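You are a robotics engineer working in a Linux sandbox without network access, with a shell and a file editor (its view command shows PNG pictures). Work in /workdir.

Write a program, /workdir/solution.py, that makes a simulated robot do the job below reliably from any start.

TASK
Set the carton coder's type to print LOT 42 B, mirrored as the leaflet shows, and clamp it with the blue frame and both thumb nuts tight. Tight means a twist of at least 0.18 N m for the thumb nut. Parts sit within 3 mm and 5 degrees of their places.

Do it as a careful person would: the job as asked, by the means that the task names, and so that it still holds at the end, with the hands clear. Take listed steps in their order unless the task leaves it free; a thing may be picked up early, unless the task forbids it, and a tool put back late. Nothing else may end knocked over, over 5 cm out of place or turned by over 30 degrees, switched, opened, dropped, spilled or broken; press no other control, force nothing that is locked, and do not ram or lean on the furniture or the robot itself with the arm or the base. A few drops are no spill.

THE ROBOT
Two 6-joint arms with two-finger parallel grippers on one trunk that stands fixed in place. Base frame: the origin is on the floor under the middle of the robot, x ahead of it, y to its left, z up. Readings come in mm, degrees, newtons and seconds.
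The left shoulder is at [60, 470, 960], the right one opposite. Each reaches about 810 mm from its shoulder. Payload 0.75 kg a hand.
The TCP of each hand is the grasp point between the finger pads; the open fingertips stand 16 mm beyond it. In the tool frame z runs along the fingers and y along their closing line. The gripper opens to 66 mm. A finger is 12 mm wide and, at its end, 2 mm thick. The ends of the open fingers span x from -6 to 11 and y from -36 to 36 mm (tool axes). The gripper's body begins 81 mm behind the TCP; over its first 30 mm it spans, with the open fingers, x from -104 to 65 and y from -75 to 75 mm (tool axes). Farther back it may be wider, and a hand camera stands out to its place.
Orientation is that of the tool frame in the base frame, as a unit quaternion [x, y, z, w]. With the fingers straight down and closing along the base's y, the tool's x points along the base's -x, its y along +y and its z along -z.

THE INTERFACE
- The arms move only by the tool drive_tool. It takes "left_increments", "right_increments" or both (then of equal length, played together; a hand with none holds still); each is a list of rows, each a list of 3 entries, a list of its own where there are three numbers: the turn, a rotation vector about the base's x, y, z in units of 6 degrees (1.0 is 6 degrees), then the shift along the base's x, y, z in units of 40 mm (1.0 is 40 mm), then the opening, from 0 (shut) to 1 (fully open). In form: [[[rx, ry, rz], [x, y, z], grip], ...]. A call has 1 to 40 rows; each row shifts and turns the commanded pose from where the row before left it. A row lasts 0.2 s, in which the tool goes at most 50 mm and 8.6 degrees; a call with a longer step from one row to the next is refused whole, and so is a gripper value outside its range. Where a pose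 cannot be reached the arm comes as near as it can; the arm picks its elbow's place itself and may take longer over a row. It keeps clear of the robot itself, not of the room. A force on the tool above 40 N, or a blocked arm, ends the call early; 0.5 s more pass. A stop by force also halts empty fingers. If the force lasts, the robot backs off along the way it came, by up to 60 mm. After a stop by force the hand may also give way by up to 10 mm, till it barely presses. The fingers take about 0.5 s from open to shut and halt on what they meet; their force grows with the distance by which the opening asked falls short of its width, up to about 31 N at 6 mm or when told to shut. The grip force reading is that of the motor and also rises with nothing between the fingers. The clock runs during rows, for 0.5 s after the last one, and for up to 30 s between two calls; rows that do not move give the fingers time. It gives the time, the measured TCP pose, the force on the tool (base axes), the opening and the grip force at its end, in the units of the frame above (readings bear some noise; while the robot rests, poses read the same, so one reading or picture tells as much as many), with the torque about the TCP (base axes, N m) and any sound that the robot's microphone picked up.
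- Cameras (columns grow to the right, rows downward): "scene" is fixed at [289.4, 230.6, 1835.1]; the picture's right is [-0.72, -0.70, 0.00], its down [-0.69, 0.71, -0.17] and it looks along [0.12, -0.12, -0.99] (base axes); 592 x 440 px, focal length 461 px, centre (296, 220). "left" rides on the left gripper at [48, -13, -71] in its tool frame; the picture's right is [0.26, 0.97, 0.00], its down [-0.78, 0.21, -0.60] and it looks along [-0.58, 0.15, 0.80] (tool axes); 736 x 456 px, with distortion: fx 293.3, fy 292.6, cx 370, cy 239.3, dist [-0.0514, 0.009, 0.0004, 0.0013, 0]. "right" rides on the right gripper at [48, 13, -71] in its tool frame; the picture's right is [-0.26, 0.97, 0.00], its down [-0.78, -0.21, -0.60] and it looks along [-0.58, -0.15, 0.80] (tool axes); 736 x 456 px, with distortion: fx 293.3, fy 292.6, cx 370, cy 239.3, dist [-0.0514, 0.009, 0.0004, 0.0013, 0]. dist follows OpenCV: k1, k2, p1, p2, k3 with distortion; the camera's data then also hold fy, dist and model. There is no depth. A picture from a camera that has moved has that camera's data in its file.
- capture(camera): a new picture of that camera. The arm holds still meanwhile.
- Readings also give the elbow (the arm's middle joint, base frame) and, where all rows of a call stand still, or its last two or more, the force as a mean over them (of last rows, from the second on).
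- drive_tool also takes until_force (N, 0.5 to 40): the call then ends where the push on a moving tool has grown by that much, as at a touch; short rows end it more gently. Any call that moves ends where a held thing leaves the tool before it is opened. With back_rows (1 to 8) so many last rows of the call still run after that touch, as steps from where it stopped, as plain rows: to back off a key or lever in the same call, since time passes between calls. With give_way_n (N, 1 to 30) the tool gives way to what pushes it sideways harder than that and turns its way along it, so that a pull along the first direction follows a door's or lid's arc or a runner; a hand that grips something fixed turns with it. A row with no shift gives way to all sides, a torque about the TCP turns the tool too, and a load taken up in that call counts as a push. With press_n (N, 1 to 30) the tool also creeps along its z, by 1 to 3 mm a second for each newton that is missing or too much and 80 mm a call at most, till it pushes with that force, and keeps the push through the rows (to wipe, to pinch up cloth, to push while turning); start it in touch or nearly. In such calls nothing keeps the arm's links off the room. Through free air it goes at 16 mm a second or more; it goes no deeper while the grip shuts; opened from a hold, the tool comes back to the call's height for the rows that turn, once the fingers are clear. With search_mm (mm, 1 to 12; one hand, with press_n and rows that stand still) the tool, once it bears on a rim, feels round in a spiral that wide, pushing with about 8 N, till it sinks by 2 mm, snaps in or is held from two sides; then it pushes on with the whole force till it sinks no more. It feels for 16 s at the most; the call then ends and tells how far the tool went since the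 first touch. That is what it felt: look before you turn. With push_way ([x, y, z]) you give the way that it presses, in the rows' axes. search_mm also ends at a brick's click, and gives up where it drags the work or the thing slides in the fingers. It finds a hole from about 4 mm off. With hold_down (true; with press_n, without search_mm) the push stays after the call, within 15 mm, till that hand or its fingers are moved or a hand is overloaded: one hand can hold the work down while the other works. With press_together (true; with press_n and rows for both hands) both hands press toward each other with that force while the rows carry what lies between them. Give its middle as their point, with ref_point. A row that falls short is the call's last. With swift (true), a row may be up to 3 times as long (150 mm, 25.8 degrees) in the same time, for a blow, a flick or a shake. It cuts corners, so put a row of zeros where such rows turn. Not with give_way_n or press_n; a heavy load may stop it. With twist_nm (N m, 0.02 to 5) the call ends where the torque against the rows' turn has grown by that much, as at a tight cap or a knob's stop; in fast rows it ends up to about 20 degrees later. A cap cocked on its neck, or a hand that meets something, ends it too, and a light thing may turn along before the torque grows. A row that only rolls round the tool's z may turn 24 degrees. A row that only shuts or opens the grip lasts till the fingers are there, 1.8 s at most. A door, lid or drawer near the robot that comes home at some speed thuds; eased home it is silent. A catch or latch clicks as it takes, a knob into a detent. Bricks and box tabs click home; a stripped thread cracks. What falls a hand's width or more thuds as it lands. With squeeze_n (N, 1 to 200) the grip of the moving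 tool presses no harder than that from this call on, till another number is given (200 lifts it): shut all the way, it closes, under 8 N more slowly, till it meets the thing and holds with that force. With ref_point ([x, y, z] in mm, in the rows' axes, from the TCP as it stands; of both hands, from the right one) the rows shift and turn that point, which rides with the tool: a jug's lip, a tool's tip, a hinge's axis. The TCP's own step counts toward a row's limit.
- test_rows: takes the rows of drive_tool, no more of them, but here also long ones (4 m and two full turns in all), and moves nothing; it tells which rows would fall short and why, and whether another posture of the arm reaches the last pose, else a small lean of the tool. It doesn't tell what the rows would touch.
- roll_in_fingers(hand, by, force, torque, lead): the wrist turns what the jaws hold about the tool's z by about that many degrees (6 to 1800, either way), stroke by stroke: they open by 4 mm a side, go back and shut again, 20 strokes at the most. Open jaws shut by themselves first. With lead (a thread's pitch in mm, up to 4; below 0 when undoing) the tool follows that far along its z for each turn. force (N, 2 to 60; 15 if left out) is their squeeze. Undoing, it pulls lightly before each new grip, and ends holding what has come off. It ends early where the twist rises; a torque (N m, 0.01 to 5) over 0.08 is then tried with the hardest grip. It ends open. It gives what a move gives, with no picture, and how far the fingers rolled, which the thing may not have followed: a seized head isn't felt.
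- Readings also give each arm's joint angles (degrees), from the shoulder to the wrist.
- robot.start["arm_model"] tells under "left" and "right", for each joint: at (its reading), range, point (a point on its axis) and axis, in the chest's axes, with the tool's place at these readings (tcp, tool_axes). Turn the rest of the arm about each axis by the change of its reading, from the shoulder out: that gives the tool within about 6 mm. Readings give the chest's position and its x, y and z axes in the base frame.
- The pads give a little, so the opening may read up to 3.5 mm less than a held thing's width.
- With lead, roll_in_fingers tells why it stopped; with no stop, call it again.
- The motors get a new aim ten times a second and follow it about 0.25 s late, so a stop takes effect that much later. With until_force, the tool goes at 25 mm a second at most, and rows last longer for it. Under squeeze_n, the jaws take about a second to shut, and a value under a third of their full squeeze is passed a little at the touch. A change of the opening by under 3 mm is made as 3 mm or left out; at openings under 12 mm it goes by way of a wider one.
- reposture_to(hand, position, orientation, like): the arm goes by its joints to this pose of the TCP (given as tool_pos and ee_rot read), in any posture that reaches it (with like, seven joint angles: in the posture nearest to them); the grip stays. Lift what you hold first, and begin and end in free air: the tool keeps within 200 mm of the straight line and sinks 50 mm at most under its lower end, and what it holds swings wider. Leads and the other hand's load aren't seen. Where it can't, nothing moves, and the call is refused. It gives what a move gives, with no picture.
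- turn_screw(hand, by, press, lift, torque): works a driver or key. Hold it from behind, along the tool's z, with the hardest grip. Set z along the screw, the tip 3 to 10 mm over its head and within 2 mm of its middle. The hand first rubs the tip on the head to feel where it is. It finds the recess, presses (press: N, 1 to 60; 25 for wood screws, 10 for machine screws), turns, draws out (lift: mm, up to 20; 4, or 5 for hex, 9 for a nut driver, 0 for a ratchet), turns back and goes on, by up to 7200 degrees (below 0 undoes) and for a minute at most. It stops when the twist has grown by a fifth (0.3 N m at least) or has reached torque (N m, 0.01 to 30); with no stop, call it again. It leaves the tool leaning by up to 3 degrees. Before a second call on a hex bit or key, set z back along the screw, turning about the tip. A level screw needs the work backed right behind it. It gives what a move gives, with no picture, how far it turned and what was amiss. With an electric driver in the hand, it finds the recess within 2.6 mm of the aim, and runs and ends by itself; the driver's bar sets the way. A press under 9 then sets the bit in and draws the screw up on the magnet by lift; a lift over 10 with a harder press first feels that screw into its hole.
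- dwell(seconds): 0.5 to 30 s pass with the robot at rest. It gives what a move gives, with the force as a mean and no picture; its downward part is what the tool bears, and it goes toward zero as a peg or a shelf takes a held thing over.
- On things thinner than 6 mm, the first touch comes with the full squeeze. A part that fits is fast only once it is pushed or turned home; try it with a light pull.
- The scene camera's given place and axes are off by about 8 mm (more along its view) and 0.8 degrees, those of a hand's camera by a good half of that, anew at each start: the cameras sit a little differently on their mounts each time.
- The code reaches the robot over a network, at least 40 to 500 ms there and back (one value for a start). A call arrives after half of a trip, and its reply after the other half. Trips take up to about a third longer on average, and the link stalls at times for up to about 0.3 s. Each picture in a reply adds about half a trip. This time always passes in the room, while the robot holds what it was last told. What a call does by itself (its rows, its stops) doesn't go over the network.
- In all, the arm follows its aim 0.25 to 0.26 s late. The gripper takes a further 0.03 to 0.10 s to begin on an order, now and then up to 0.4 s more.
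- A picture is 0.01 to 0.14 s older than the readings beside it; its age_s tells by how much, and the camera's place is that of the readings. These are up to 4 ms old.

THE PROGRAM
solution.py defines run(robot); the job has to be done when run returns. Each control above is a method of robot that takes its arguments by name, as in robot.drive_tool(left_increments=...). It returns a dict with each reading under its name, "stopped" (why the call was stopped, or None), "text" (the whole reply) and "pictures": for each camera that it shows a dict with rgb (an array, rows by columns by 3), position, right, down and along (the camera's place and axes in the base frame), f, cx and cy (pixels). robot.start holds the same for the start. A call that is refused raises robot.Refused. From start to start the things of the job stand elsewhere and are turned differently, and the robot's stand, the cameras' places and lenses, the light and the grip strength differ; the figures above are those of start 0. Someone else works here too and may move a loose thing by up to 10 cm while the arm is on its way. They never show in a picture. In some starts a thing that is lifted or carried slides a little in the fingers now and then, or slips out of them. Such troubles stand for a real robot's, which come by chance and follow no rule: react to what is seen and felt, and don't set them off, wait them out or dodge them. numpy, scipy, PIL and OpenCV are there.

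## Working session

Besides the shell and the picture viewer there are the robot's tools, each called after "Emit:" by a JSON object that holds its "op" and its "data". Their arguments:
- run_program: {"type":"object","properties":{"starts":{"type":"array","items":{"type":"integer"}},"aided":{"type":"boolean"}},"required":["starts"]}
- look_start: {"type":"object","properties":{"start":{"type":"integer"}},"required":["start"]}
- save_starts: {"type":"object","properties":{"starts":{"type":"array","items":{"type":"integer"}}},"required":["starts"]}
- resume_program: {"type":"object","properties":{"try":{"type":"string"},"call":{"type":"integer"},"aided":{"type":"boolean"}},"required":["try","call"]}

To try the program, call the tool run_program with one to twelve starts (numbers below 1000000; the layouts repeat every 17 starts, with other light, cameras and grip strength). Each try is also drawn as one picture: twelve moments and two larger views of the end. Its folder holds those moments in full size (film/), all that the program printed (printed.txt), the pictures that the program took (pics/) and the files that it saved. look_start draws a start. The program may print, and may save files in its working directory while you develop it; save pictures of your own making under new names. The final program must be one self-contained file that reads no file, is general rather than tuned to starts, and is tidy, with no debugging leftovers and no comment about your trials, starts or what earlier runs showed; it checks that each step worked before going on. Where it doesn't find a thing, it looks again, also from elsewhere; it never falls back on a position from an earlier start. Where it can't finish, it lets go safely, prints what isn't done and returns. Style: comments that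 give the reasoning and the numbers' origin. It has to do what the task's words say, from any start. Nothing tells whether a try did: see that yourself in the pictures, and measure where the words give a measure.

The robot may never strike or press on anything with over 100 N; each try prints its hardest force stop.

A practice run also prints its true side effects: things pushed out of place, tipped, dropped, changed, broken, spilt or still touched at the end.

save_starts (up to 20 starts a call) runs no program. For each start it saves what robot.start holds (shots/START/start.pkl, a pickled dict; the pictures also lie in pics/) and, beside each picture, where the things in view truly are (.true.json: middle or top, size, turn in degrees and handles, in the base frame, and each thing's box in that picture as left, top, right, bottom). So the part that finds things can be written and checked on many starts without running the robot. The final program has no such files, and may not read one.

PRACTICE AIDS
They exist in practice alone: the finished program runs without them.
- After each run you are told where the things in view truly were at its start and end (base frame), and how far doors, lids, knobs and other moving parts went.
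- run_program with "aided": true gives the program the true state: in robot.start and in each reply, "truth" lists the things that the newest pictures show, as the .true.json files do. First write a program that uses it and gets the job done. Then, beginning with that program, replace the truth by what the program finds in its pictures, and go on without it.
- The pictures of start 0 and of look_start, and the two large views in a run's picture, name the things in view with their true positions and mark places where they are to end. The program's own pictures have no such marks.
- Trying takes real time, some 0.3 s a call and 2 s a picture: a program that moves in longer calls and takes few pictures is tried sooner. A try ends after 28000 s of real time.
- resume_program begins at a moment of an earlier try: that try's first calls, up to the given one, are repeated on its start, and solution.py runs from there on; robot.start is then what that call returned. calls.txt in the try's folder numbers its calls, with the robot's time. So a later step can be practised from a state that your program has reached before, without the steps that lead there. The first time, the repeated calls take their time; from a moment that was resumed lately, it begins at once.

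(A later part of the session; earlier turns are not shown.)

Emit:
{"op": "run_program", "data": {"starts": [1040,1041,1042,1043,1044,1045,1046,1047,1048,1049,1050,1051]}}

```text
start 1040: the program ran to its end; ended at 1600 s after 684 calls; force stops 0; side effects: none; picture: runs/054_start1040/film.png
truly, at the start (base frame, mm): letter b type block middle [458.0, 53.0, 761.0], turned 38.0 degrees; figure two type block middle [547.0, 26.0, 761.0], turned -71.0 degrees; figure four type block middle [563.0, 80.0, 761.0], turned -143.0 degrees; word lot type block middle [434.0, 210.0, 761.0], turned 150.0 degrees; clamp frame middle [318.0, -279.0, 763.0], turned -91.0 degrees; thumb nut middle [465.0, 105.0, 760.0], turned 141.0 degrees; thumb nut middle [406.0, -188.0, 760.0], turned -30.0 degrees; type holder middle [482.0, -179.0, 770.0], turned -98.0 degrees; frame rest middle [318.0, -279.0, 754.0], turned -91.0 degrees; figure seven type block middle [358.0, -92.0, 769.0], turned -98.0 degrees; rear open box tuck flap middle [684.0, -295.0, 920.0], turned to 62.0 degrees (shut 10.0, open 80.0); leaflet middle [487.0, -500.0, 881.0], turned -143.0 degrees; rear open box lid middle [703.0, -295.0, 863.0], turned to 115.0 degrees (shut 0.0, open 115.0); figure one type block middle [370.0, -2.0, 769.0], turned -98.0 degrees; type board middle [372.0, 13.0, 752.0], turned -98.0 degrees; rear open box right dust flap middle [776.0, -218.0, 825.0], turned to 112.0 degrees (shut 0.0, open 150.0)
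truly, at the end (base frame, mm): letter b type block middle [494.0, -100.0, 775.0], turned -98.0 degrees; figure two type block middle [491.0, -116.0, 775.0], turned -98.0 degrees; figure four type block middle [489.0, -131.0, 775.0], turned -98.0 degrees; word lot type block middle [485.0, -158.0, 775.0], turned -98.0 degrees; clamp frame middle [489.0, -134.0, 773.0], turned -98.0 degrees; thumb nut middle [498.0, -64.0, 788.0], turned -61.0 degrees; thumb nut middle [479.0, -203.0, 788.0], turned 69.0 degrees; leaflet middle [487.0, -500.0, 881.0], turned -143.0 degrees; frame rest middle [318.0, -279.0, 754.0], turned -91.0 degrees
truly, parts that move: rear open box tuck flap turns from 10 (shut) to 80 (open) degrees: 62 at the start, 62 to 62 on the way, 62 at the end; rear open box lid turns from 0 (shut) to 115 (open) degrees: 115 at the start, 115 to 115 on the way, 115 at the end; rear open box right dust flap turns from 0 (shut) to 150 (open) degrees: 112 at the start, 112 to 112 on the way, 112 at the end

start 1041: the program ran to its end; ended at 1658 s after 731 calls; force stops 0; side effects: none; picture: runs/054_start1041/film.png
truly, at the start (base frame, mm): letter b type block middle [514.0, 331.0, 770.0], turned -36.0 degrees; figure two type block middle [307.0, 47.0, 770.0], turned -136.0 degrees; figure four type block middle [404.0, 147.0, 770.0], turned -20.0 degrees; word lot type block middle [477.0, 202.0, 770.0], turned 78.0 degrees; clamp frame middle [418.0, -260.0, 772.0], turned -106.0 degrees; thumb nut middle [441.0, -16.0, 769.0], turned -73.0 degrees; thumb nut middle [452.0, 107.0, 769.0], turned 113.0 degrees; figure seven type block middle [379.0, -43.0, 778.0], turned -82.0 degrees; frame rest middle [418.0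, -260.0, 763.0], turned -106.0 degrees; type holder middle [522.0, -93.0, 779.0], turned -82.0 degrees; figure one type block middle [367.0, 47.0, 778.0], turned -82.0 degrees; type board middle [365.0, 62.0, 761.0], turned -82.0 degrees; letter a type block middle [352.0, 161.0, 778.0], turned -82.0 degrees; rear open box tuck flap middle [747.0, -152.0, 929.0], turned to 62.0 degrees (shut 10.0, open 80.0); leaflet middle [612.0, -402.0, 890.0], turned -127.0 degrees; rear open box lid middle [766.0, -147.0, 872.0], turned to 115.0 degrees (shut 0.0, open 115.0)
truly, at the end (base frame, mm): letter b type block middle [512.0, -15.0, 784.0], turned -82.0 degrees; figure two type block middle [515.0, -31.0, 784.0], turned -83.0 degrees; figure four type block middle [516.0, -47.0, 784.0], turned -83.0 degrees; word lot type block middle [520.0, -73.0, 784.0], turned -82.0 degrees; clamp frame middle [517.0, -48.0, 782.0], turned -83.0 degrees; thumb nut middle [525.0, -118.0, 796.0], turned 106.0 degrees; thumb nut middle [507.0, 21.0, 797.0], turned 84.0 degrees; frame rest middle [417.0, -260.0, 763.0], turned -107.0 degrees; leaflet middle [612.0, -402.0, 890.0], turned -127.0 degrees; letter a type block middle [352.0, 161.0, 778.0], turned -82.0 degrees
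truly, parts that move: rear open box tuck flap turns from 10 (shut) to 80 (open) degrees: 62 at the start, 62 to 62 on the way, 62 at the end; rear open box lid turns from 0 (shut) to 115 (open) degrees: 115 at the start, 115 to 115 on the way, 115 at the end; rear open box right dust flap turns from 0 (shut) to 150 (open) degrees: 112 at the start, 112 to 112 on the way, 112 at the end; rear open box left dust flap turns from 0 (shut) to 150 (open) degrees: 112 at the start, 112 to 112 on the way, 112 at the end

start 1042: the program ran to its end; ended at 1702 s after 748 calls; force stops 0; side effects: none; picture: runs/054_start1042/film.png
truly, at the start (base frame, mm): letter b type block middle [351.0, 422.0, 762.0], turned 160.0 degrees; figure two type block middle [449.0, 275.0, 764.0], turned -54.0 degrees; figure four type block middle [487.0, 283.0, 764.0], turned 15.0 degrees; word lot type block middle [429.0, 111.0, 764.0], turned 8.0 degrees; clamp frame middle [401.0, -129.0, 766.0], turned -88.0 degrees; thumb nut middle [412.0, 451.0, 763.0], turned 51.0 degrees; thumb nut middle [544.0, 256.0, 763.0], turned -97.0 degrees; figure seven type block middle [371.0, 111.0, 772.0], turned -86.0 degrees; frame rest middle [401.0, -129.0, 757.0], turned -88.0 degrees; type holder middle [511.0, 53.0, 773.0], turned -86.0 degrees; letter a type block middle [355.0, 317.0, 772.0], turned -86.0 degrees; figure one type block middle [364.0, 202.0, 772.0], turned -86.0 degrees; type board middle [362.0, 217.0, 755.0], turned -86.0 degrees; leaflet middle [584.0, -260.0, 884.0], turned -131.0 degrees; marker cap middle [595.0, 360.0, 759.0], turned 12.0 degrees; marker pen middle [607.0, 309.0, 760.0], turned 12.0 degrees
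truly, at the end (base frame, mm): letter b type block middle [505.0, 130.0, 778.0], turned -86.0 degrees; figure two type block middle [507.0, 114.0, 778.0], turned -86.0 degrees; figure four type block middle [508.0, 99.0, 778.0], turned -86.0 degrees; word lot type block middle [510.0, 73.0, 778.0], turned -86.0 degrees; clamp frame middle [508.0, 97.0, 776.0], turned -86.0 degrees; thumb nut middle [502.0, 168.0, 791.0], turned -140.0 degrees; thumb nut middle [512.0, 28.0, 790.0], turned -118.0 degrees; letter a type block middle [355.0, 317.0, 772.0], turned -85.0 degrees; figure one type block middle [364.0, 202.0, 772.0], turned -85.0 degrees; type board middle [362.0, 217.0, 755.0], turned -85.0 degrees; leaflet middle [584.0, -260.0, 884.0], turned -131.0 degrees
truly, parts that move: rear open box tuck flap turns from 10 (shut) to 80 (open) degrees: 62 at the start, 62 to 62 on the way, 62 at the end; rear open box lid turns from 0 (shut) to 115 (open) degrees: 115 at the start, 115 to 115 on the way, 115 at the end; rear open box right dust flap turns from 0 (shut) to 150 (open) degrees: 112 at the start, 112 to 112 on the way, 112 at the end; rear open box left dust flap turns from 0 (shut) to 150 (open) degrees: 112 at the start, 112 to 112 on the way, 112 at the end
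Trying again: the left arm halted: stopped in row 7 (left hand): the held thing left the tool; the commanded pose is now the measured one
Trying again: the 2 is not where it was

start 1043: the program ran to its end; ended at 1612 s after 696 calls; force stops 0; side effects: none; picture: runs/054_start1043/film.png
truly, at the start (base frame, mm): letter b type block middle [445.0, 145.0, 763.0], turned 17.0 degrees; figure two type block middle [488.0, 108.0, 757.0], turned 44.0 degrees; figure four type block middle [509.0, 134.0, 763.0], turned 179.0 degrees; word lot type block middle [271.0, -37.0, 763.0], turned -169.0 degrees; clamp frame middle [358.0, -155.0, 765.0], turned -81.0 degrees; thumb nut middle [526.0, 83.0, 762.0], turned 147.0 degrees; thumb nut middle [402.0, 3.0, 762.0], turned -114.0 degrees; letter a type block middle [381.0, 228.0, 771.0], turned -101.0 degrees; frame rest middle [358.0, -155.0, 756.0], turned -81.0 degrees; figure one type block middle [359.0, 115.0, 771.0], turned -101.0 degrees; figure seven type block middle [341.0, 25.0, 771.0], turned -101.0 degrees; type board middle [361.0, 130.0, 754.0], turned -101.0 degrees; type holder middle [461.0, -68.0, 771.0], turned -101.0 degrees; leaflet middle [447.0, -390.0, 882.0], turned -146.0 degrees; rear open box tuck flap middle [655.0, -196.0, 921.0], turned to 62.0 degrees (shut 10.0, open 80.0); marker cap middle [624.0, 205.0, 758.0], turned -3.0 degrees
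truly, at the end (base frame, mm): letter b type block middle [476.0, 10.0, 777.0], turned -101.0 degrees; figure two type block middle [473.0, -6.0, 777.0], turned -101.0 degrees; figure four type block middle [470.0, -22.0, 777.0], turned -101.0 degrees; word lot type block middle [465.0, -47.0, 777.0], turned -101.0 degrees; clamp frame middle [470.0, -23.0, 774.0], turned -101.0 degrees; thumb nut middle [483.0, 45.0, 789.0], turned 79.0 degrees; thumb nut middle [456.0, -92.0, 789.0], turned -8.0 degrees; leaflet middle [447.0, -390.0, 882.0], turned -146.0 degrees; letter a type block middle [381.0, 228.0, 771.0], turned -101.0 degrees; sweet sachet middle [475.0, -676.0, 752.0], turned -121.0 degrees; sweet sachet middle [485.0, -688.0, 758.0], turned -114.0 degrees; frame rest middle [357.0, -155.0, 756.0], turned -81.0 degrees
truly, parts that move: rear open box tuck flap turns from 10 (shut) to 80 (open) degrees: 62 at the start, 62 to 62 on the way, 62 at the end; rear open box lid turns from 0 (shut) to 115 (open) degrees: 115 at the start, 115 to 115 on the way, 115 at the end; rear open box right dust flap turns from 0 (shut) to 150 (open) degrees: 112 at the start, 112 to 112 on the way, 112 at the end

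start 1044: the program ran to its end; ended at 1447 s after 683 calls; force stops 0; side effects: none; picture: runs/054_start1044/film.png
truly, at the start (base frame, mm): letter b type block middle [530.0, 203.0, 761.0], turned -89.0 degrees; figure two type block middle [528.0, 128.0, 761.0], turned -76.0 degrees; figure four type block middle [456.0, 51.0, 761.0], turned -172.0 degrees; word lot type block middle [451.0, 258.0, 761.0], turned 97.0 degrees; clamp frame middle [366.0, -210.0, 763.0], turned -88.0 degrees; thumb nut middle [458.0, 113.0, 760.0], turned -41.0 degrees; thumb nut middle [320.0, 173.0, 760.0], turned 27.0 degrees; figure seven type block middle [394.0, -1.0, 769.0], turned -88.0 degrees; frame rest middle [366.0, -210.0, 754.0], turned -88.0 degrees; letter a type block middle [386.0, 205.0, 769.0], turned -88.0 degrees; figure one type block middle [390.0, 90.0, 769.0], turned -88.0 degrees; type board middle [390.0, 105.0, 752.0], turned -88.0 degrees; type holder middle [531.0, -65.0, 770.0], turned -88.0 degrees; leaflet middle [591.0, -381.0, 880.0], turned -133.0 degrees; rear open box tuck flap middle [749.0, -145.0, 920.0], turned to 62.0 degrees (shut 10.0, open 80.0); marker cap middle [628.0, 238.0, 756.0], turned 10.0 degrees
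truly, at the end (base frame, mm): letter b type block middle [529.0, 13.0, 775.0], turned -88.0 degrees; figure two type block middle [529.0, -3.0, 775.0], turned -88.0 degrees; figure four type block middle [530.0, -18.0, 775.0], turned -88.0 degrees; word lot type block middle [531.0, -44.0, 775.0], turned -88.0 degrees; clamp frame middle [531.0, -19.0, 772.0], turned -88.0 degrees; thumb nut middle [532.0, -90.0, 787.0], turned 154.0 degrees; thumb nut middle [527.0, 50.0, 787.0], turned 151.0 degrees; leaflet middle [591.0, -381.0, 880.0], turned -133.0 degrees; frame rest middle [367.0, -210.0, 754.0], turned -87.0 degrees; letter a type block middle [386.0, 205.0, 769.0], turned -88.0 degrees
truly, parts that move: rear open box tuck flap turns from 10 (shut) to 80 (open) degrees: 62 at the start, 62 to 62 on the way, 62 at the end; rear open box lid turns from 0 (shut) to 115 (open) degrees: 115 at the start, 115 to 115 on the way, 115 at the end; rear open box right dust flap turns from 0 (shut) to 150 (open) degrees: 112 at the start, 112 to 112 on the way, 112 at the end

start 1045: the program ran to its end; ended at 1408 s after 633 calls; force stops 0; side effects: none; picture: runs/054_start1045/film.png
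truly, at the start (base frame, mm): letter b type block middle [269.0, 337.0, 763.0], turned 138.0 degrees; figure two type block middle [412.0, 192.0, 763.0], turned -34.0 degrees; figure four type block middle [367.0, 143.0, 763.0], turned -90.0 degrees; word lot type block middle [419.0, 297.0, 763.0], turned 44.0 degrees; clamp frame middle [366.0, -228.0, 764.0], turned -71.0 degrees; thumb nut middle [339.0, 332.0, 761.0], turned 52.0 degrees; thumb nut middle [243.0, 281.0, 761.0], turned -100.0 degrees; marker cap middle [545.0, 249.0, 757.0], turned 13.0 degrees; letter a type block middle [305.0, 203.0, 771.0], turned -85.0 degrees; figure seven type block middle [324.0, -2.0, 771.0], turned -85.0 degrees; figure one type block middle [316.0, 89.0, 771.0], turned -85.0 degrees; marker pen middle [558.0, 198.0, 758.0], turned 13.0 degrees; type board middle [314.0, 104.0, 753.0], turned -85.0 degrees; type holder middle [465.0, -59.0, 771.0], turned -85.0 degrees; packing slip middle [673.0, 297.0, 750.0], turned 89.0 degrees; frame rest middle [366.0, -228.0, 755.0], turned -71.0 degrees
truly, at the end (base frame, mm): letter b type block middle [458.0, 19.0, 777.0], turned -85.0 degrees; figure two type block middle [459.0, 3.0, 777.0], turned -85.0 degrees; figure four type block middle [460.0, -12.0, 777.0], turned -85.0 degrees; word lot type block middle [463.0, -38.0, 777.0], turned -85.0 degrees; clamp frame middle [461.0, -14.0, 774.0], turned 95.0 degrees; thumb nut middle [455.0, 56.0, 789.0], turned 9.0 degrees; thumb nut middle [467.0, -84.0, 789.0], turned -12.0 degrees; leaflet middle [541.0, -371.0, 882.0], turned -130.0 degrees; letter a type block middle [305.0, 203.0, 771.0], turned -85.0 degrees; frame rest middle [366.0, -229.0, 755.0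], turned -71.0 degrees
truly, parts that move: rear open box tuck flap turns from 10 (shut) to 80 (open) degrees: 62 at the start, 62 to 62 on the way, 62 at the end; rear open box lid turns from 0 (shut) to 115 (open) degrees: 115 at the start, 115 to 115 on the way, 115 at the end; rear open box right dust flap turns from 0 (shut) to 150 (open) degrees: 112 at the start, 112 to 112 on the way, 112 at the end

start 1046: the program ran to its end; ended at 1555 s after 697 calls; force stops 0; side effects: none; picture: runs/054_start1046/film.png
truly, at the start (base frame, mm): letter b type block middle [295.0, 231.0, 765.0], turned 169.0 degrees; figure two type block middle [354.0, -110.0, 765.0], turned 30.0 degrees; figure four type block middle [287.0, 135.0, 765.0], turned 103.0 degrees; word lot type block middle [381.0, 327.0, 765.0], turned 0.0 degrees; clamp frame middle [309.0, -236.0, 767.0], turned -64.0 degrees; thumb nut middle [506.0, 94.0, 764.0], turned 140.0 degrees; thumb nut middle [284.0, 84.0, 764.0], turned 2.0 degrees; figure seven type block middle [336.0, -8.0, 773.0], turned -96.0 degrees; letter a type block middle [356.0, 197.0, 773.0], turned -96.0 degrees; figure one type block middle [344.0, 83.0, 773.0], turned -96.0 degrees; type holder middle [463.0, -90.0, 773.0], turned -96.0 degrees; type board middle [346.0, 98.0, 756.0], turned -96.0 degrees; frame rest middle [309.0, -236.0, 758.0], turned -64.0 degrees; rear open box tuck flap middle [669.0, -199.0, 924.0], turned to 62.0 degrees (shut 10.0, open 80.0); leaflet middle [480.0, -411.0, 884.0], turned -141.0 degrees; rear open box lid middle [688.0, -198.0, 867.0], turned to 115.0 degrees (shut 0.0, open 115.0)
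truly, at the end (base frame, mm): letter b type block middle [471.0, -12.0, 779.0], turned -96.0 degrees; figure two type block middle [469.0, -28.0, 779.0], turned -96.0 degrees; figure four type block middle [468.0, -44.0, 779.0], turned -96.0 degrees; word lot type block middle [465.0, -69.0, 779.0], turned -96.0 degrees; clamp frame middle [469.0, -45.0, 776.0], turned -96.0 degrees; thumb nut middle [460.0, -114.0, 791.0], turned 90.0 degrees; thumb nut middle [475.0, 25.0, 791.0], turned 51.0 degrees; leaflet middle [480.0, -411.0, 884.0], turned -141.0 degrees; frame rest middle [308.0, -237.0, 758.0], turned -64.0 degrees; letter a type block middle [356.0, 197.0, 773.0], turned -96.0 degrees
truly, parts that move: rear open box tuck flap turns from 10 (shut) to 80 (open) degrees: 62 at the start, 62 to 62 on the way, 62 at the end; rear open box lid turns from 0 (shut) to 115 (open) degrees: 115 at the start, 115 to 115 on the way, 115 at the end; rear open box right dust flap turns from 0 (shut) to 150 (open) degrees: 112 at the start, 112 to 112 on the way, 112 at the end
Trying again: the B is not where it was
Trying again: the right arm halted: stopped in row 10 (right hand): the held thing left the tool; the commanded pose is now the measured one

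start 1047: the program ran to its end; ended at 1767 s after 833 calls; force stops 0; side effects: none; picture: runs/054_start1047/film.png
truly, at the start (base frame, mm): letter b type block middle [268.0, 106.0, 763.0], turned 149.0 degrees; figure two type block middle [403.0, 247.0, 763.0], turned 97.0 degrees; figure four type block middle [473.0, 134.0, 763.0], turned -117.0 degrees; word lot type block middle [492.0, -111.0, 769.0], turned 162.0 degrees; clamp frame middle [579.0, -236.0, 765.0], turned -29.0 degrees; thumb nut middle [448.0, -185.0, 762.0], turned -79.0 degrees; thumb nut middle [431.0, 75.0, 762.0], turned -13.0 degrees; letter a type block middle [332.0, 115.0, 771.0], turned -58.0 degrees; figure one type block middle [394.0, 18.0, 771.0], turned -58.0 degrees; type board middle [386.0, 30.0, 754.0], turned -58.0 degrees; figure seven type block middle [442.0, -59.0, 771.0], turned -58.0 degrees; marker cap middle [518.0, 240.0, 758.0], turned 41.0 degrees; marker pen middle [553.0, 201.0, 759.0], turned 41.0 degrees; type holder middle [591.0, -69.0, 772.0], turned -57.0 degrees; packing slip middle [609.0, 342.0, 750.0], turned 117.0 degrees; packing slip middle [685.0, 189.0, 750.0], turned 128.0 degrees
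truly, at the end (base frame, mm): letter b type block middle [549.0, -4.0, 777.0], turned -57.0 degrees; figure two type block middle [558.0, -18.0, 777.0], turned -57.0 degrees; figure four type block middle [566.0, -31.0, 777.0], turned -57.0 degrees; word lot type block middle [580.0, -52.0, 777.0], turned -57.0 degrees; clamp frame middle [567.0, -32.0, 775.0], turned -57.0 degrees; thumb nut middle [528.0, 27.0, 790.0], turned -118.0 degrees; thumb nut middle [604.0, -91.0, 790.0], turned -147.0 degrees
truly, parts that move: rear open box tuck flap turns from 10 (shut) to 80 (open) degrees: 62 at the start, 62 to 62 on the way, 62 at the end; rear open box lid turns from 0 (shut) to 115 (open) degrees: 115 at the start, 115 to 115 on the way, 115 at the end; rear open box right dust flap turns from 0 (shut) to 150 (open) degrees: 112 at the start, 112 to 112 on the way, 112 at the end

start 1048: the program ran to its end; ended at 1558 s after 699 calls; force stops 0; side effects: none; picture: runs/054_start1048/film.png
truly, at the start (base frame, mm): letter b type block middle [477.0, 307.0, 770.0], turned -146.0 degrees; figure two type block middle [528.0, 300.0, 770.0], turned 112.0 degrees; figure four type block middle [306.0, 316.0, 770.0], turned -126.0 degrees; word lot type block middle [481.0, 243.0, 770.0], turned -64.0 degrees; clamp frame middle [384.0, -80.0, 771.0], turned -104.0 degrees; thumb nut middle [495.0, 424.0, 768.0], turned -72.0 degrees; thumb nut middle [369.0, 457.0, 768.0], turned 15.0 degrees; figure seven type block middle [369.0, 118.0, 778.0], turned -86.0 degrees; frame rest middle [384.0, -80.0, 762.0], turned -104.0 degrees; letter a type block middle [356.0, 324.0, 778.0], turned -86.0 degrees; figure one type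 block middle [363.0, 209.0, 778.0], turned -86.0 degrees; type board middle [362.0, 224.0, 760.0], turned -86.0 degrees; type holder middle [508.0, 58.0, 778.0], turned -86.0 degrees; marker cap middle [597.0, 363.0, 764.0], turned 12.0 degrees; marker pen middle [608.0, 312.0, 765.0], turned 12.0 degrees; packing slip middle [726.0, 408.0, 757.0], turned 88.0 degrees
truly, at the end (base frame, mm): letter b type block middle [503.0, 137.0, 784.0], turned -87.0 degrees; figure two type block middle [504.0, 120.0, 784.0], turned -86.0 degrees; figure four type block middle [505.0, 105.0, 784.0], turned -86.0 degrees; word lot type block middle [507.0, 79.0, 784.0], turned -86.0 degrees; clamp frame middle [506.0, 103.0, 781.0], turned -86.0 degrees; thumb nut middle [509.0, 33.0, 796.0], turned 106.0 degrees; thumb nut middle [500.0, 173.0, 796.0], turned 116.0 degrees; letter a type block middle [356.0, 324.0, 778.0], turned -86.0 degrees; figure one type block middle [363.0, 209.0, 778.0], turned -86.0 degrees; type board middle [362.0, 224.0, 760.0], turned -86.0 degrees; leaflet middle [577.0, -257.0, 889.0], turned -131.0 degrees
truly, parts that move: rear open box tuck flap turns from 10 (shut) to 80 (open) degrees: 62 at the start, 62 to 62 on the way, 62 at the end; rear open box lid turns from 0 (shut) to 115 (open) degrees: 115 at the start, 115 to 115 on the way, 115 at the end; rear open box right dust flap turns from 0 (shut) to 150 (open) degrees: 112 at the start, 112 to 112 on the way, 112 at the end
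Trying again: the left arm halted: stopped in row 9 (left hand): the held thing left the tool; the commanded pose is now the measured one

start 1049: the program ran to its end; ended at 1770 s after 867 calls; force stops 0; side effects: none; picture: runs/054_start1049/film.png
truly, at the start (base frame, mm): letter b type block middle [436.0, 2.0, 771.0], turned -115.0 degrees; figure two type block middle [417.0, 119.0, 771.0], turned 83.0 degrees; figure four type block middle [407.0, -109.0, 771.0], turned -19.0 degrees; word lot type block middle [489.0, 218.0, 771.0], turned -65.0 degrees; clamp frame middle [415.0, -254.0, 773.0], turned -109.0 degrees; thumb nut middle [413.0, 47.0, 770.0], turned -110.0 degrees; thumb nut middle [268.0, 247.0, 770.0], turned -20.0 degrees; figure one type block middle [349.0, 92.0, 779.0], turned -84.0 degrees; type board middle [347.0, 107.0, 762.0], turned -84.0 degrees; letter a type block middle [336.0, 206.0, 779.0], turned -84.0 degrees; figure seven type block middle [359.0, 2.0, 779.0], turned -84.0 degrees; type holder middle [501.0, -52.0, 780.0], turned -84.0 degrees; frame rest middle [415.0, -254.0, 764.0], turned -109.0 degrees; marker pen middle [589.0, 207.0, 767.0], turned 14.0 degrees; marker cap middle [575.0, 257.0, 766.0], turned 14.0 degrees; leaflet middle [584.0, -363.0, 891.0], turned -129.0 degrees
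truly, at the end (base frame, mm): letter b type block middle [493.0, 25.0, 785.0], turned -84.0 degrees; figure two type block middle [495.0, 9.0, 785.0], turned -84.0 degrees; figure four type block middle [496.0, -6.0, 785.0], turned -84.0 degrees; word lot type block middle [499.0, -32.0, 785.0], turned -84.0 degrees; clamp frame middle [497.0, -7.0, 783.0], turned -84.0 degrees; thumb nut middle [503.0, -77.0, 797.0], turned 54.0 degrees; thumb nut middle [489.0, 62.0, 798.0], turned 103.0 degrees; letter a type block middle [336.0, 206.0, 779.0], turned -84.0 degrees; frame rest middle [425.0, -242.0, 764.0], turned -92.0 degrees; leaflet middle [584.0, -363.0, 891.0], turned -129.0 degrees
truly, parts that move: rear open box tuck flap turns from 10 (shut) to 80 (open) degrees: 62 at the start, 62 to 62 on the way, 62 at the end; rear open box lid turns from 0 (shut) to 115 (open) degrees: 115 at the start, 115 to 115 on the way, 115 at the end; rear open box right dust flap turns from 0 (shut) to 150 (open) degrees: 112 at the start, 112 to 112 on the way, 112 at the end
Trying again: the left arm halted: stopped in row 6 (left hand): the held thing left the tool; the commanded pose is now the measured one
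Trying again: the B does not come into a grip that fits it
Trying again: the left arm halted: stopped in row 7 (left hand): the held thing left the tool; the commanded pose is now the measured one
Trying again: the right arm halted: stopped in row 9 (right hand): the held thing left the tool; the commanded pose is now the measured one
Trying again: the right hand is held up 7 mm from its aim

start 1050: the program ran to its end; ended at 1776 s after 772 calls; force stops 0; side effects: none; picture: runs/054_start1050/film.png
truly, at the start (base frame, mm): letter b type block middle [299.0, -144.0, 768.0], turned 77.0 degrees; figure two type block middle [542.0, 192.0, 768.0], turned 73.0 degrees; figure four type block middle [452.0, 101.0, 768.0], turned 81.0 degrees; word lot type block middle [472.0, 169.0, 768.0], turned -71.0 degrees; clamp frame middle [375.0, -231.0, 769.0], turned -92.0 degrees; thumb nut middle [440.0, -38.0, 766.0], turned -11.0 degrees; thumb nut middle [301.0, 33.0, 766.0], turned 114.0 degrees; figure one type block middle [365.0, 26.0, 776.0], turned -88.0 degrees; letter a type block middle [360.0, 141.0, 776.0], turned -88.0 degrees; type board middle [364.0, 41.0, 758.0], turned -88.0 degrees; figure seven type block middle [368.0, -65.0, 776.0], turned -88.0 degrees; frame rest middle [375.0, -231.0, 760.0], turned -92.0 degrees; type holder middle [506.0, -129.0, 776.0], turned -88.0 degrees; marker pen middle [612.0, 123.0, 763.0], turned 10.0 degrees; marker cap middle [602.0, 174.0, 762.0], turned 10.0 degrees; leaflet middle [567.0, -445.0, 887.0], turned -133.0 degrees
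truly, at the end (base frame, mm): letter b type block middle [503.0, -50.0, 782.0], turned -88.0 degrees; figure two type block middle [504.0, -66.0, 782.0], turned -88.0 degrees; figure four type block middle [504.0, -81.0, 782.0], turned -88.0 degrees; word lot type block middle [505.0, -107.0, 782.0], turned -88.0 degrees; clamp frame middle [505.0, -84.0, 779.0], turned 92.0 degrees; thumb nut middle [506.0, -154.0, 794.0], turned -179.0 degrees; thumb nut middle [502.0, -14.0, 794.0], turned -95.0 degrees; leaflet middle [567.0, -445.0, 887.0], turned -133.0 degrees; frame rest middle [374.0, -231.0, 760.0], turned -92.0 degrees; letter a type block middle [360.0, 141.0, 776.0], turned -88.0 degrees
truly, parts that move: rear open box tuck flap turns from 10 (shut) to 80 (open) degrees: 62 at the start, 62 to 62 on the way, 62 at the end; rear open box lid turns from 0 (shut) to 115 (open) degrees: 115 at the start, 115 to 115 on the way, 115 at the end; rear open box right dust flap turns from 0 (shut) to 150 (open) degrees: 112 at the start, 112 to 112 on the way, 112 at the end; rear open box left dust flap turns from 0 (shut) to 150 (open) degrees: 112 at the start, 112 to 112 on the way, 112 at the end

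start 1051: the program ran to its end; ended at 1511 s after 702 calls; force stops 0; side effects: none; picture: runs/054_start1051/film.png
truly, at the start (base frame, mm): letter b type block middle [314.0, -94.0, 758.0], turned 18.0 degrees; figure two type block middle [398.0, 351.0, 758.0], turned -142.0 degrees; figure four type block middle [511.0, 205.0, 758.0], turned 121.0 degrees; word lot type block middle [574.0, 112.0, 760.0], turned 54.0 degrees; clamp frame middle [375.0, -219.0, 760.0], turned -89.0 degrees; thumb nut middle [458.0, 35.0, 757.0], turned 152.0 degrees; thumb nut middle [407.0, -92.0, 757.0], turned 61.0 degrees; figure one type block middle [394.0, 120.0, 766.0], turned -94.0 degrees; type board middle [395.0, 135.0, 749.0], turned -94.0 degrees; figure seven type block middle [388.0, 30.0, 766.0], turned -94.0 degrees; letter a type block middle [402.0, 235.0, 766.0], turned -94.0 degrees; frame rest middle [375.0, -219.0, 751.0], turned -89.0 degrees; leaflet middle [547.0, -369.0, 877.0], turned -139.0 degrees; type holder middle [519.0, -48.0, 766.0], turned -94.0 degrees; rear open box tuck flap middle [728.0, -150.0, 916.0], turned to 62.0 degrees (shut 10.0, open 80.0); marker pen middle [651.0, 192.0, 754.0], turned 4.0 degrees
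truly, at the end (base frame, mm): letter b type block middle [524.0, 30.0, 772.0], turned -94.0 degrees; figure two type block middle [523.0, 14.0, 772.0], turned -94.0 degrees; figure four type block middle [522.0, -2.0, 772.0], turned -94.0 degrees; word lot type block middle [520.0, -28.0, 772.0], turned -94.0 degrees; clamp frame middle [523.0, -2.0, 769.0], turned 86.0 degrees; thumb nut middle [517.0, -73.0, 784.0], turned -30.0 degrees; thumb nut middle [526.0, 67.0, 784.0], turned -22.0 degrees; leaflet middle [547.0, -369.0, 877.0], turned -139.0 degrees; letter a type block middle [402.0, 235.0, 766.0], turned -94.0 degrees; frame rest middle [374.0, -219.0, 751.0], turned -89.0 degrees
truly, parts that move: rear open box tuck flap turns from 10 (shut) to 80 (open) degrees: 62 at the start, 62 to 62 on the way, 62 at the end; rear open box lid turns from 0 (shut) to 115 (open) degrees: 115 at the start, 115 to 115 on the way, 115 at the end; rear open box right dust flap turns from 0 (shut) to 150 (open) degrees: 112 at the start, 112 to 112 on the way, 112 at the end; rear open box left dust flap turns from 0 (shut) to 150 (open) degrees: 112 at the start, 112 to 112 on the way, 112 at the end
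```

```bash
cd /workdir && cp solution.py tmp/final_054.py && grep -n -i "left the tool\|stopped" runs/054_start1049/calls.txt | cut -c1-160 | head; head -3 runs/054_start1049/calls.txt | cut -c1-200; ls runs/054_start1049/pics | grep png | tr '\n' ' ' | cut -c1-2500; cat tmp/pn.py
```

```text
1 1.8 s reposture_to
2 3.6 s reposture_to
3 3.6 s capture
000_left.png 000_right.png 000_scene.png 003_scene.png 005_left.png 008_left.png 009_left.png 010_left.png 013_left.png 017_left.png 019_left.png 022_left.png 024_left.png 028_left.png 032_right.png 033_right.png 034_right.png 039_right.png 041_right.png 045_right.png 048_right.png 051_right.png 053_right.png 058_left.png 060_left.png 064_right.png 066_right.png 070_left.png 072_left.png 075_left.png 077_left.png 080_left.png 082_left.png 085_left.png 087_left.png 090_left.png 092_left.png 095_left.png 097_left.png 100_left.png 102_left.png 108_left.png 110_left.png 122_left.png 124_left.png 128_left.png 133_left.png 138_left.png 151_left.png 153_left.png 156_left.png 161_left.png 165_left.png 178_left.png 180_left.png 182_left.png 194_left.png 196_left.png 198_left.png 200_left.png 202_left.png 205_left.png 207_left.png 209_left.png 211_left.png 243_left.png 246_left.png 248_left.png 250_left.png 252_left.png 254_left.png 256_left.png 260_right.png 262_right.png 265_left.png 267_left.png 271_right.png 274_left.png 276_left.png 278_left.png 280_left.png 282_left.png 285_left.png 287_left.png 294_left.png 296_left.png 299_left.png 308_left.png 310_left.png 312_left.png 314_left.png 316_left.png 319_left.png 321_left.png 323_left.png 325_left.png 331_left.png 333_left.png 340_left.png 342_left.png 344_left.png 350_left.png 352_left.png 364_left.png 366_left.png 370_right.png 375_right.png 381_right.png 383_right.png 385_right.png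 387_right.png 389_right.png 392_right.png 395_right.png 400_right.png 402_right.png 414_right.png 416_right.png 418_right.png 420_right.png 425_right.png 428_right.png 439_right.png 441_right.png 443_right.png 454_right.png 456_right.png 458_right.png 718_right.png 720_right.png 723_left.png 729_left.png 731_left.png 743_left.png 745_left.png 747_left.png 925_left.png 927_left.png 
import sys,glob,cv2,numpy as np
d=sorted(glob.glob('/workdir/runs/*'+sys.argv[1]))[-1]
I=[]
for n in sys.argv[2:]:
    f=glob.glob(d+'/pics/%03d_*.png'%int(n))[0]
    I.append(cv2.putText(cv2.imread(f),n,(5,20),0,.7,(0,255,255),2))
while len(I)%2:I.append(I[0]*0)
cv2.imwrite('/workdir/tmp/a.png',np.vstack([np.hstack(I[i:i+2]) for i in range(0,len(I),2)]))
```

View /workdir/runs/054_start1049/film.png

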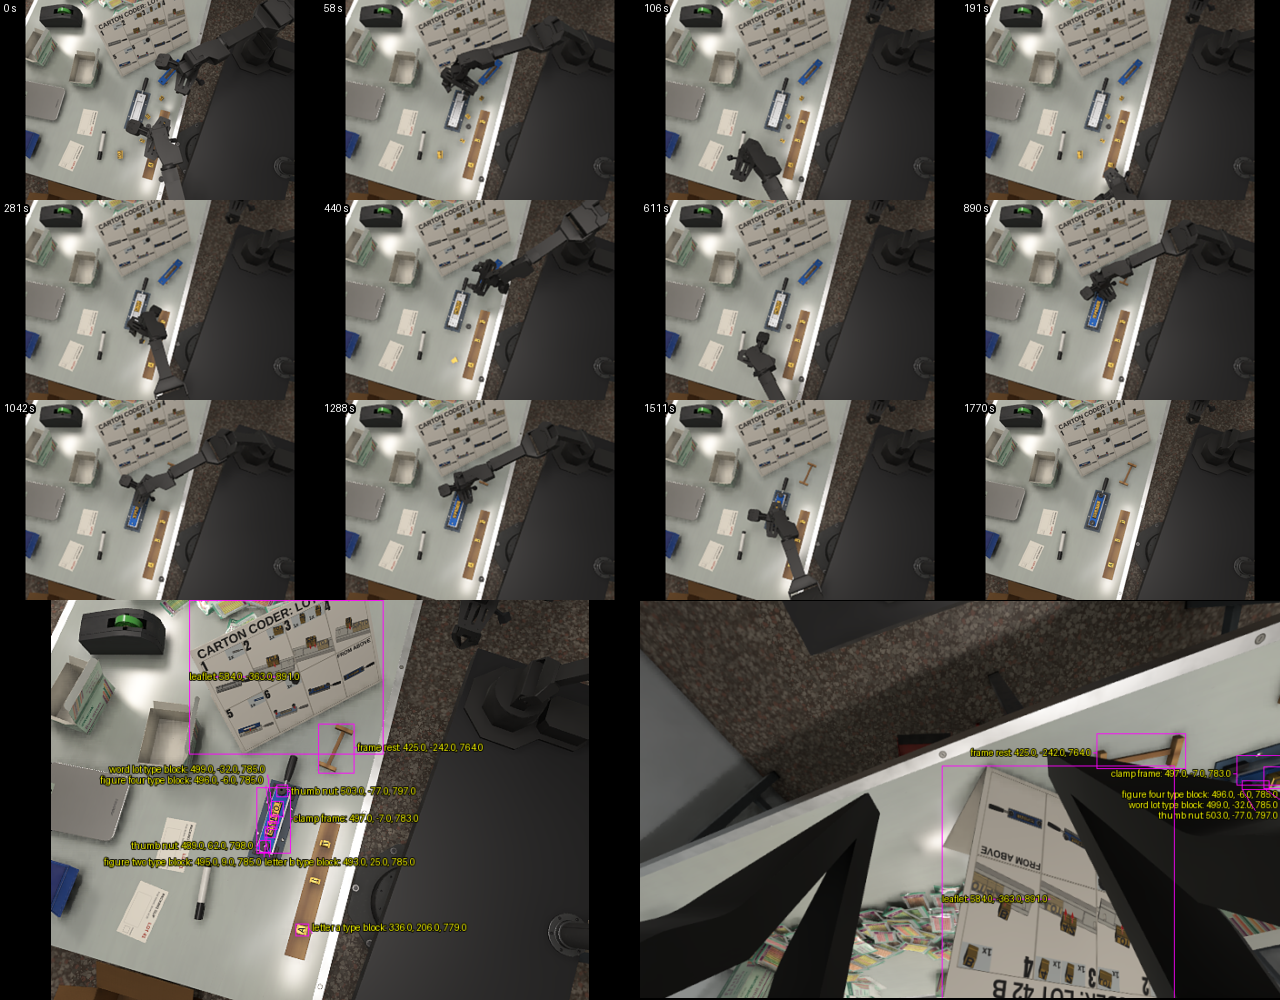

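```bash
cd /workdir && python3 tmp/pn.py 054_start1049 395 400 402 414 418 420 425 428 && python3 -c "
import cv2;a=cv2.imread('tmp/a.png');cv2.imwrite('tmp/a.png',cv2.resize(a,None,fx=.75,fy=.75,interpolation=cv2.INTER_AREA))"
```

```text
(no output)
```

View /workdir/tmp/a.png

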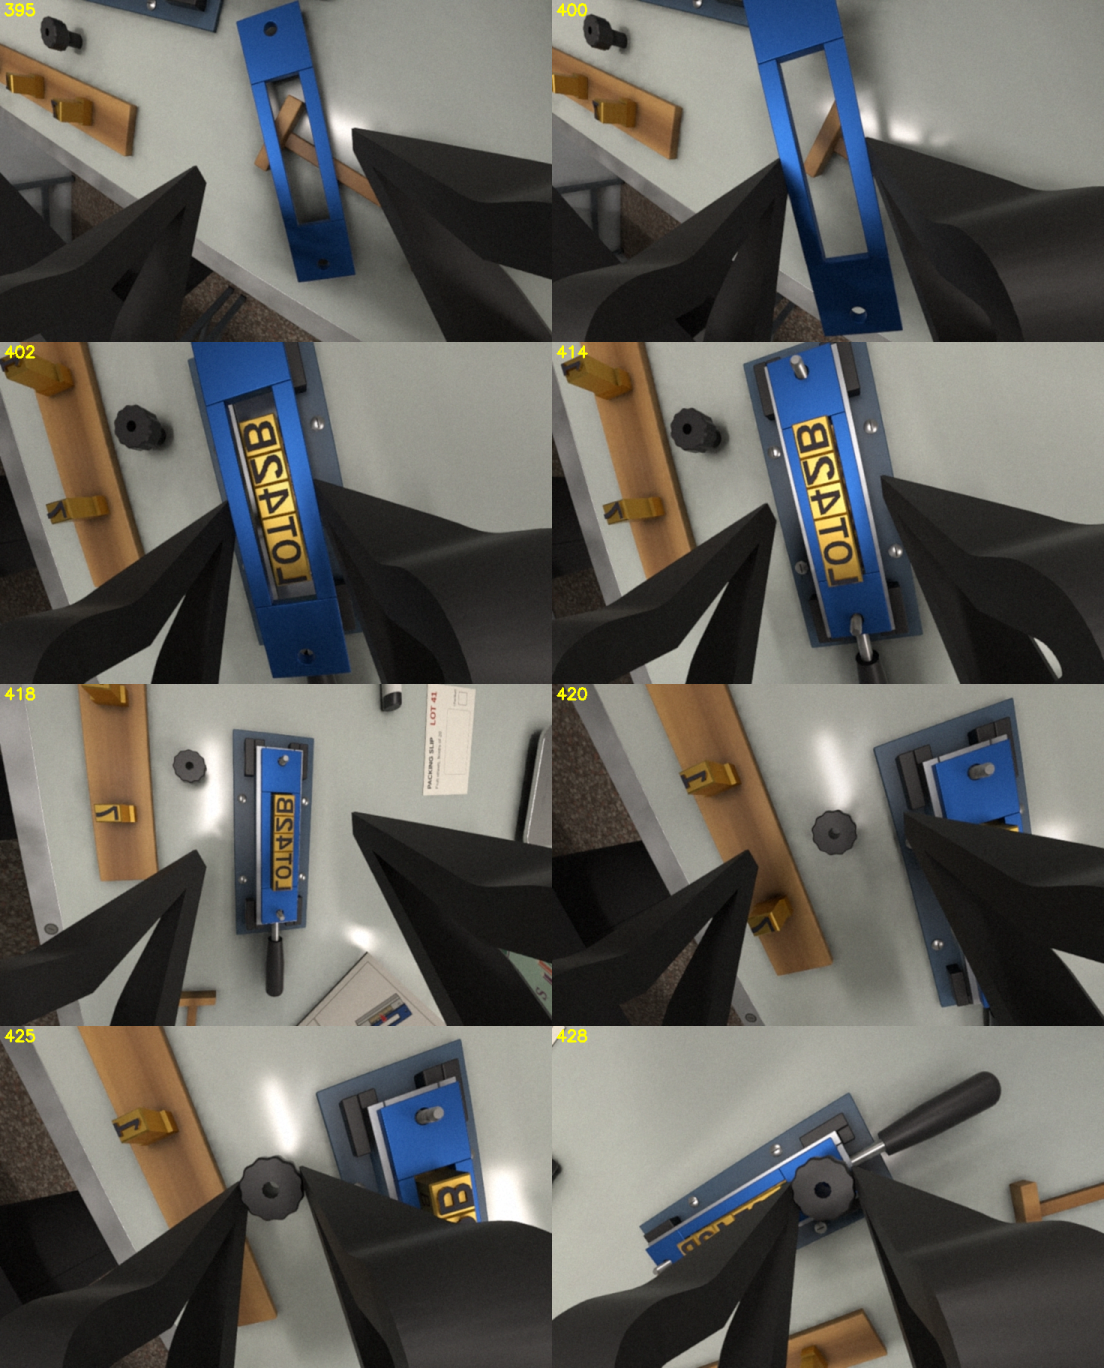

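```bash
cd /workdir && python3 tmp/pn.py 054_start1049 370 375 383 385 389 392 && python3 -c "
import cv2;a=cv2.imread('tmp/a.png');cv2.imwrite('tmp/a.png',cv2.resize(a,None,fx=.7,fy=.7,interpolation=cv2.INTER_AREA))"; sed -n 440,460p runs/054_start1049/calls.txt | tr '\n' ';'
```

```text
440 849.7 s drive_tool;441 853.9 s drive_tool;442 855.9 s drive_tool;443 858.9 s drive_tool;444 860.1 s drive_tool;445 863.9 s drive_tool;446 865.9 s drive_tool;447 868.9 s drive_tool;448 870.0 s drive_tool;449 875.0 s drive_tool;450 877.0 s drive_tool;451 880.0 s drive_tool;452 881.1 s drive_tool;453 884.9 s drive_tool;454 886.9 s drive_tool;455 889.9 s drive_tool;456 891.1 s drive_tool;457 894.5 s drive_tool;458 896.5 s drive_tool;459 899.5 s drive_tool;460 900.6 s drive_tool;
```

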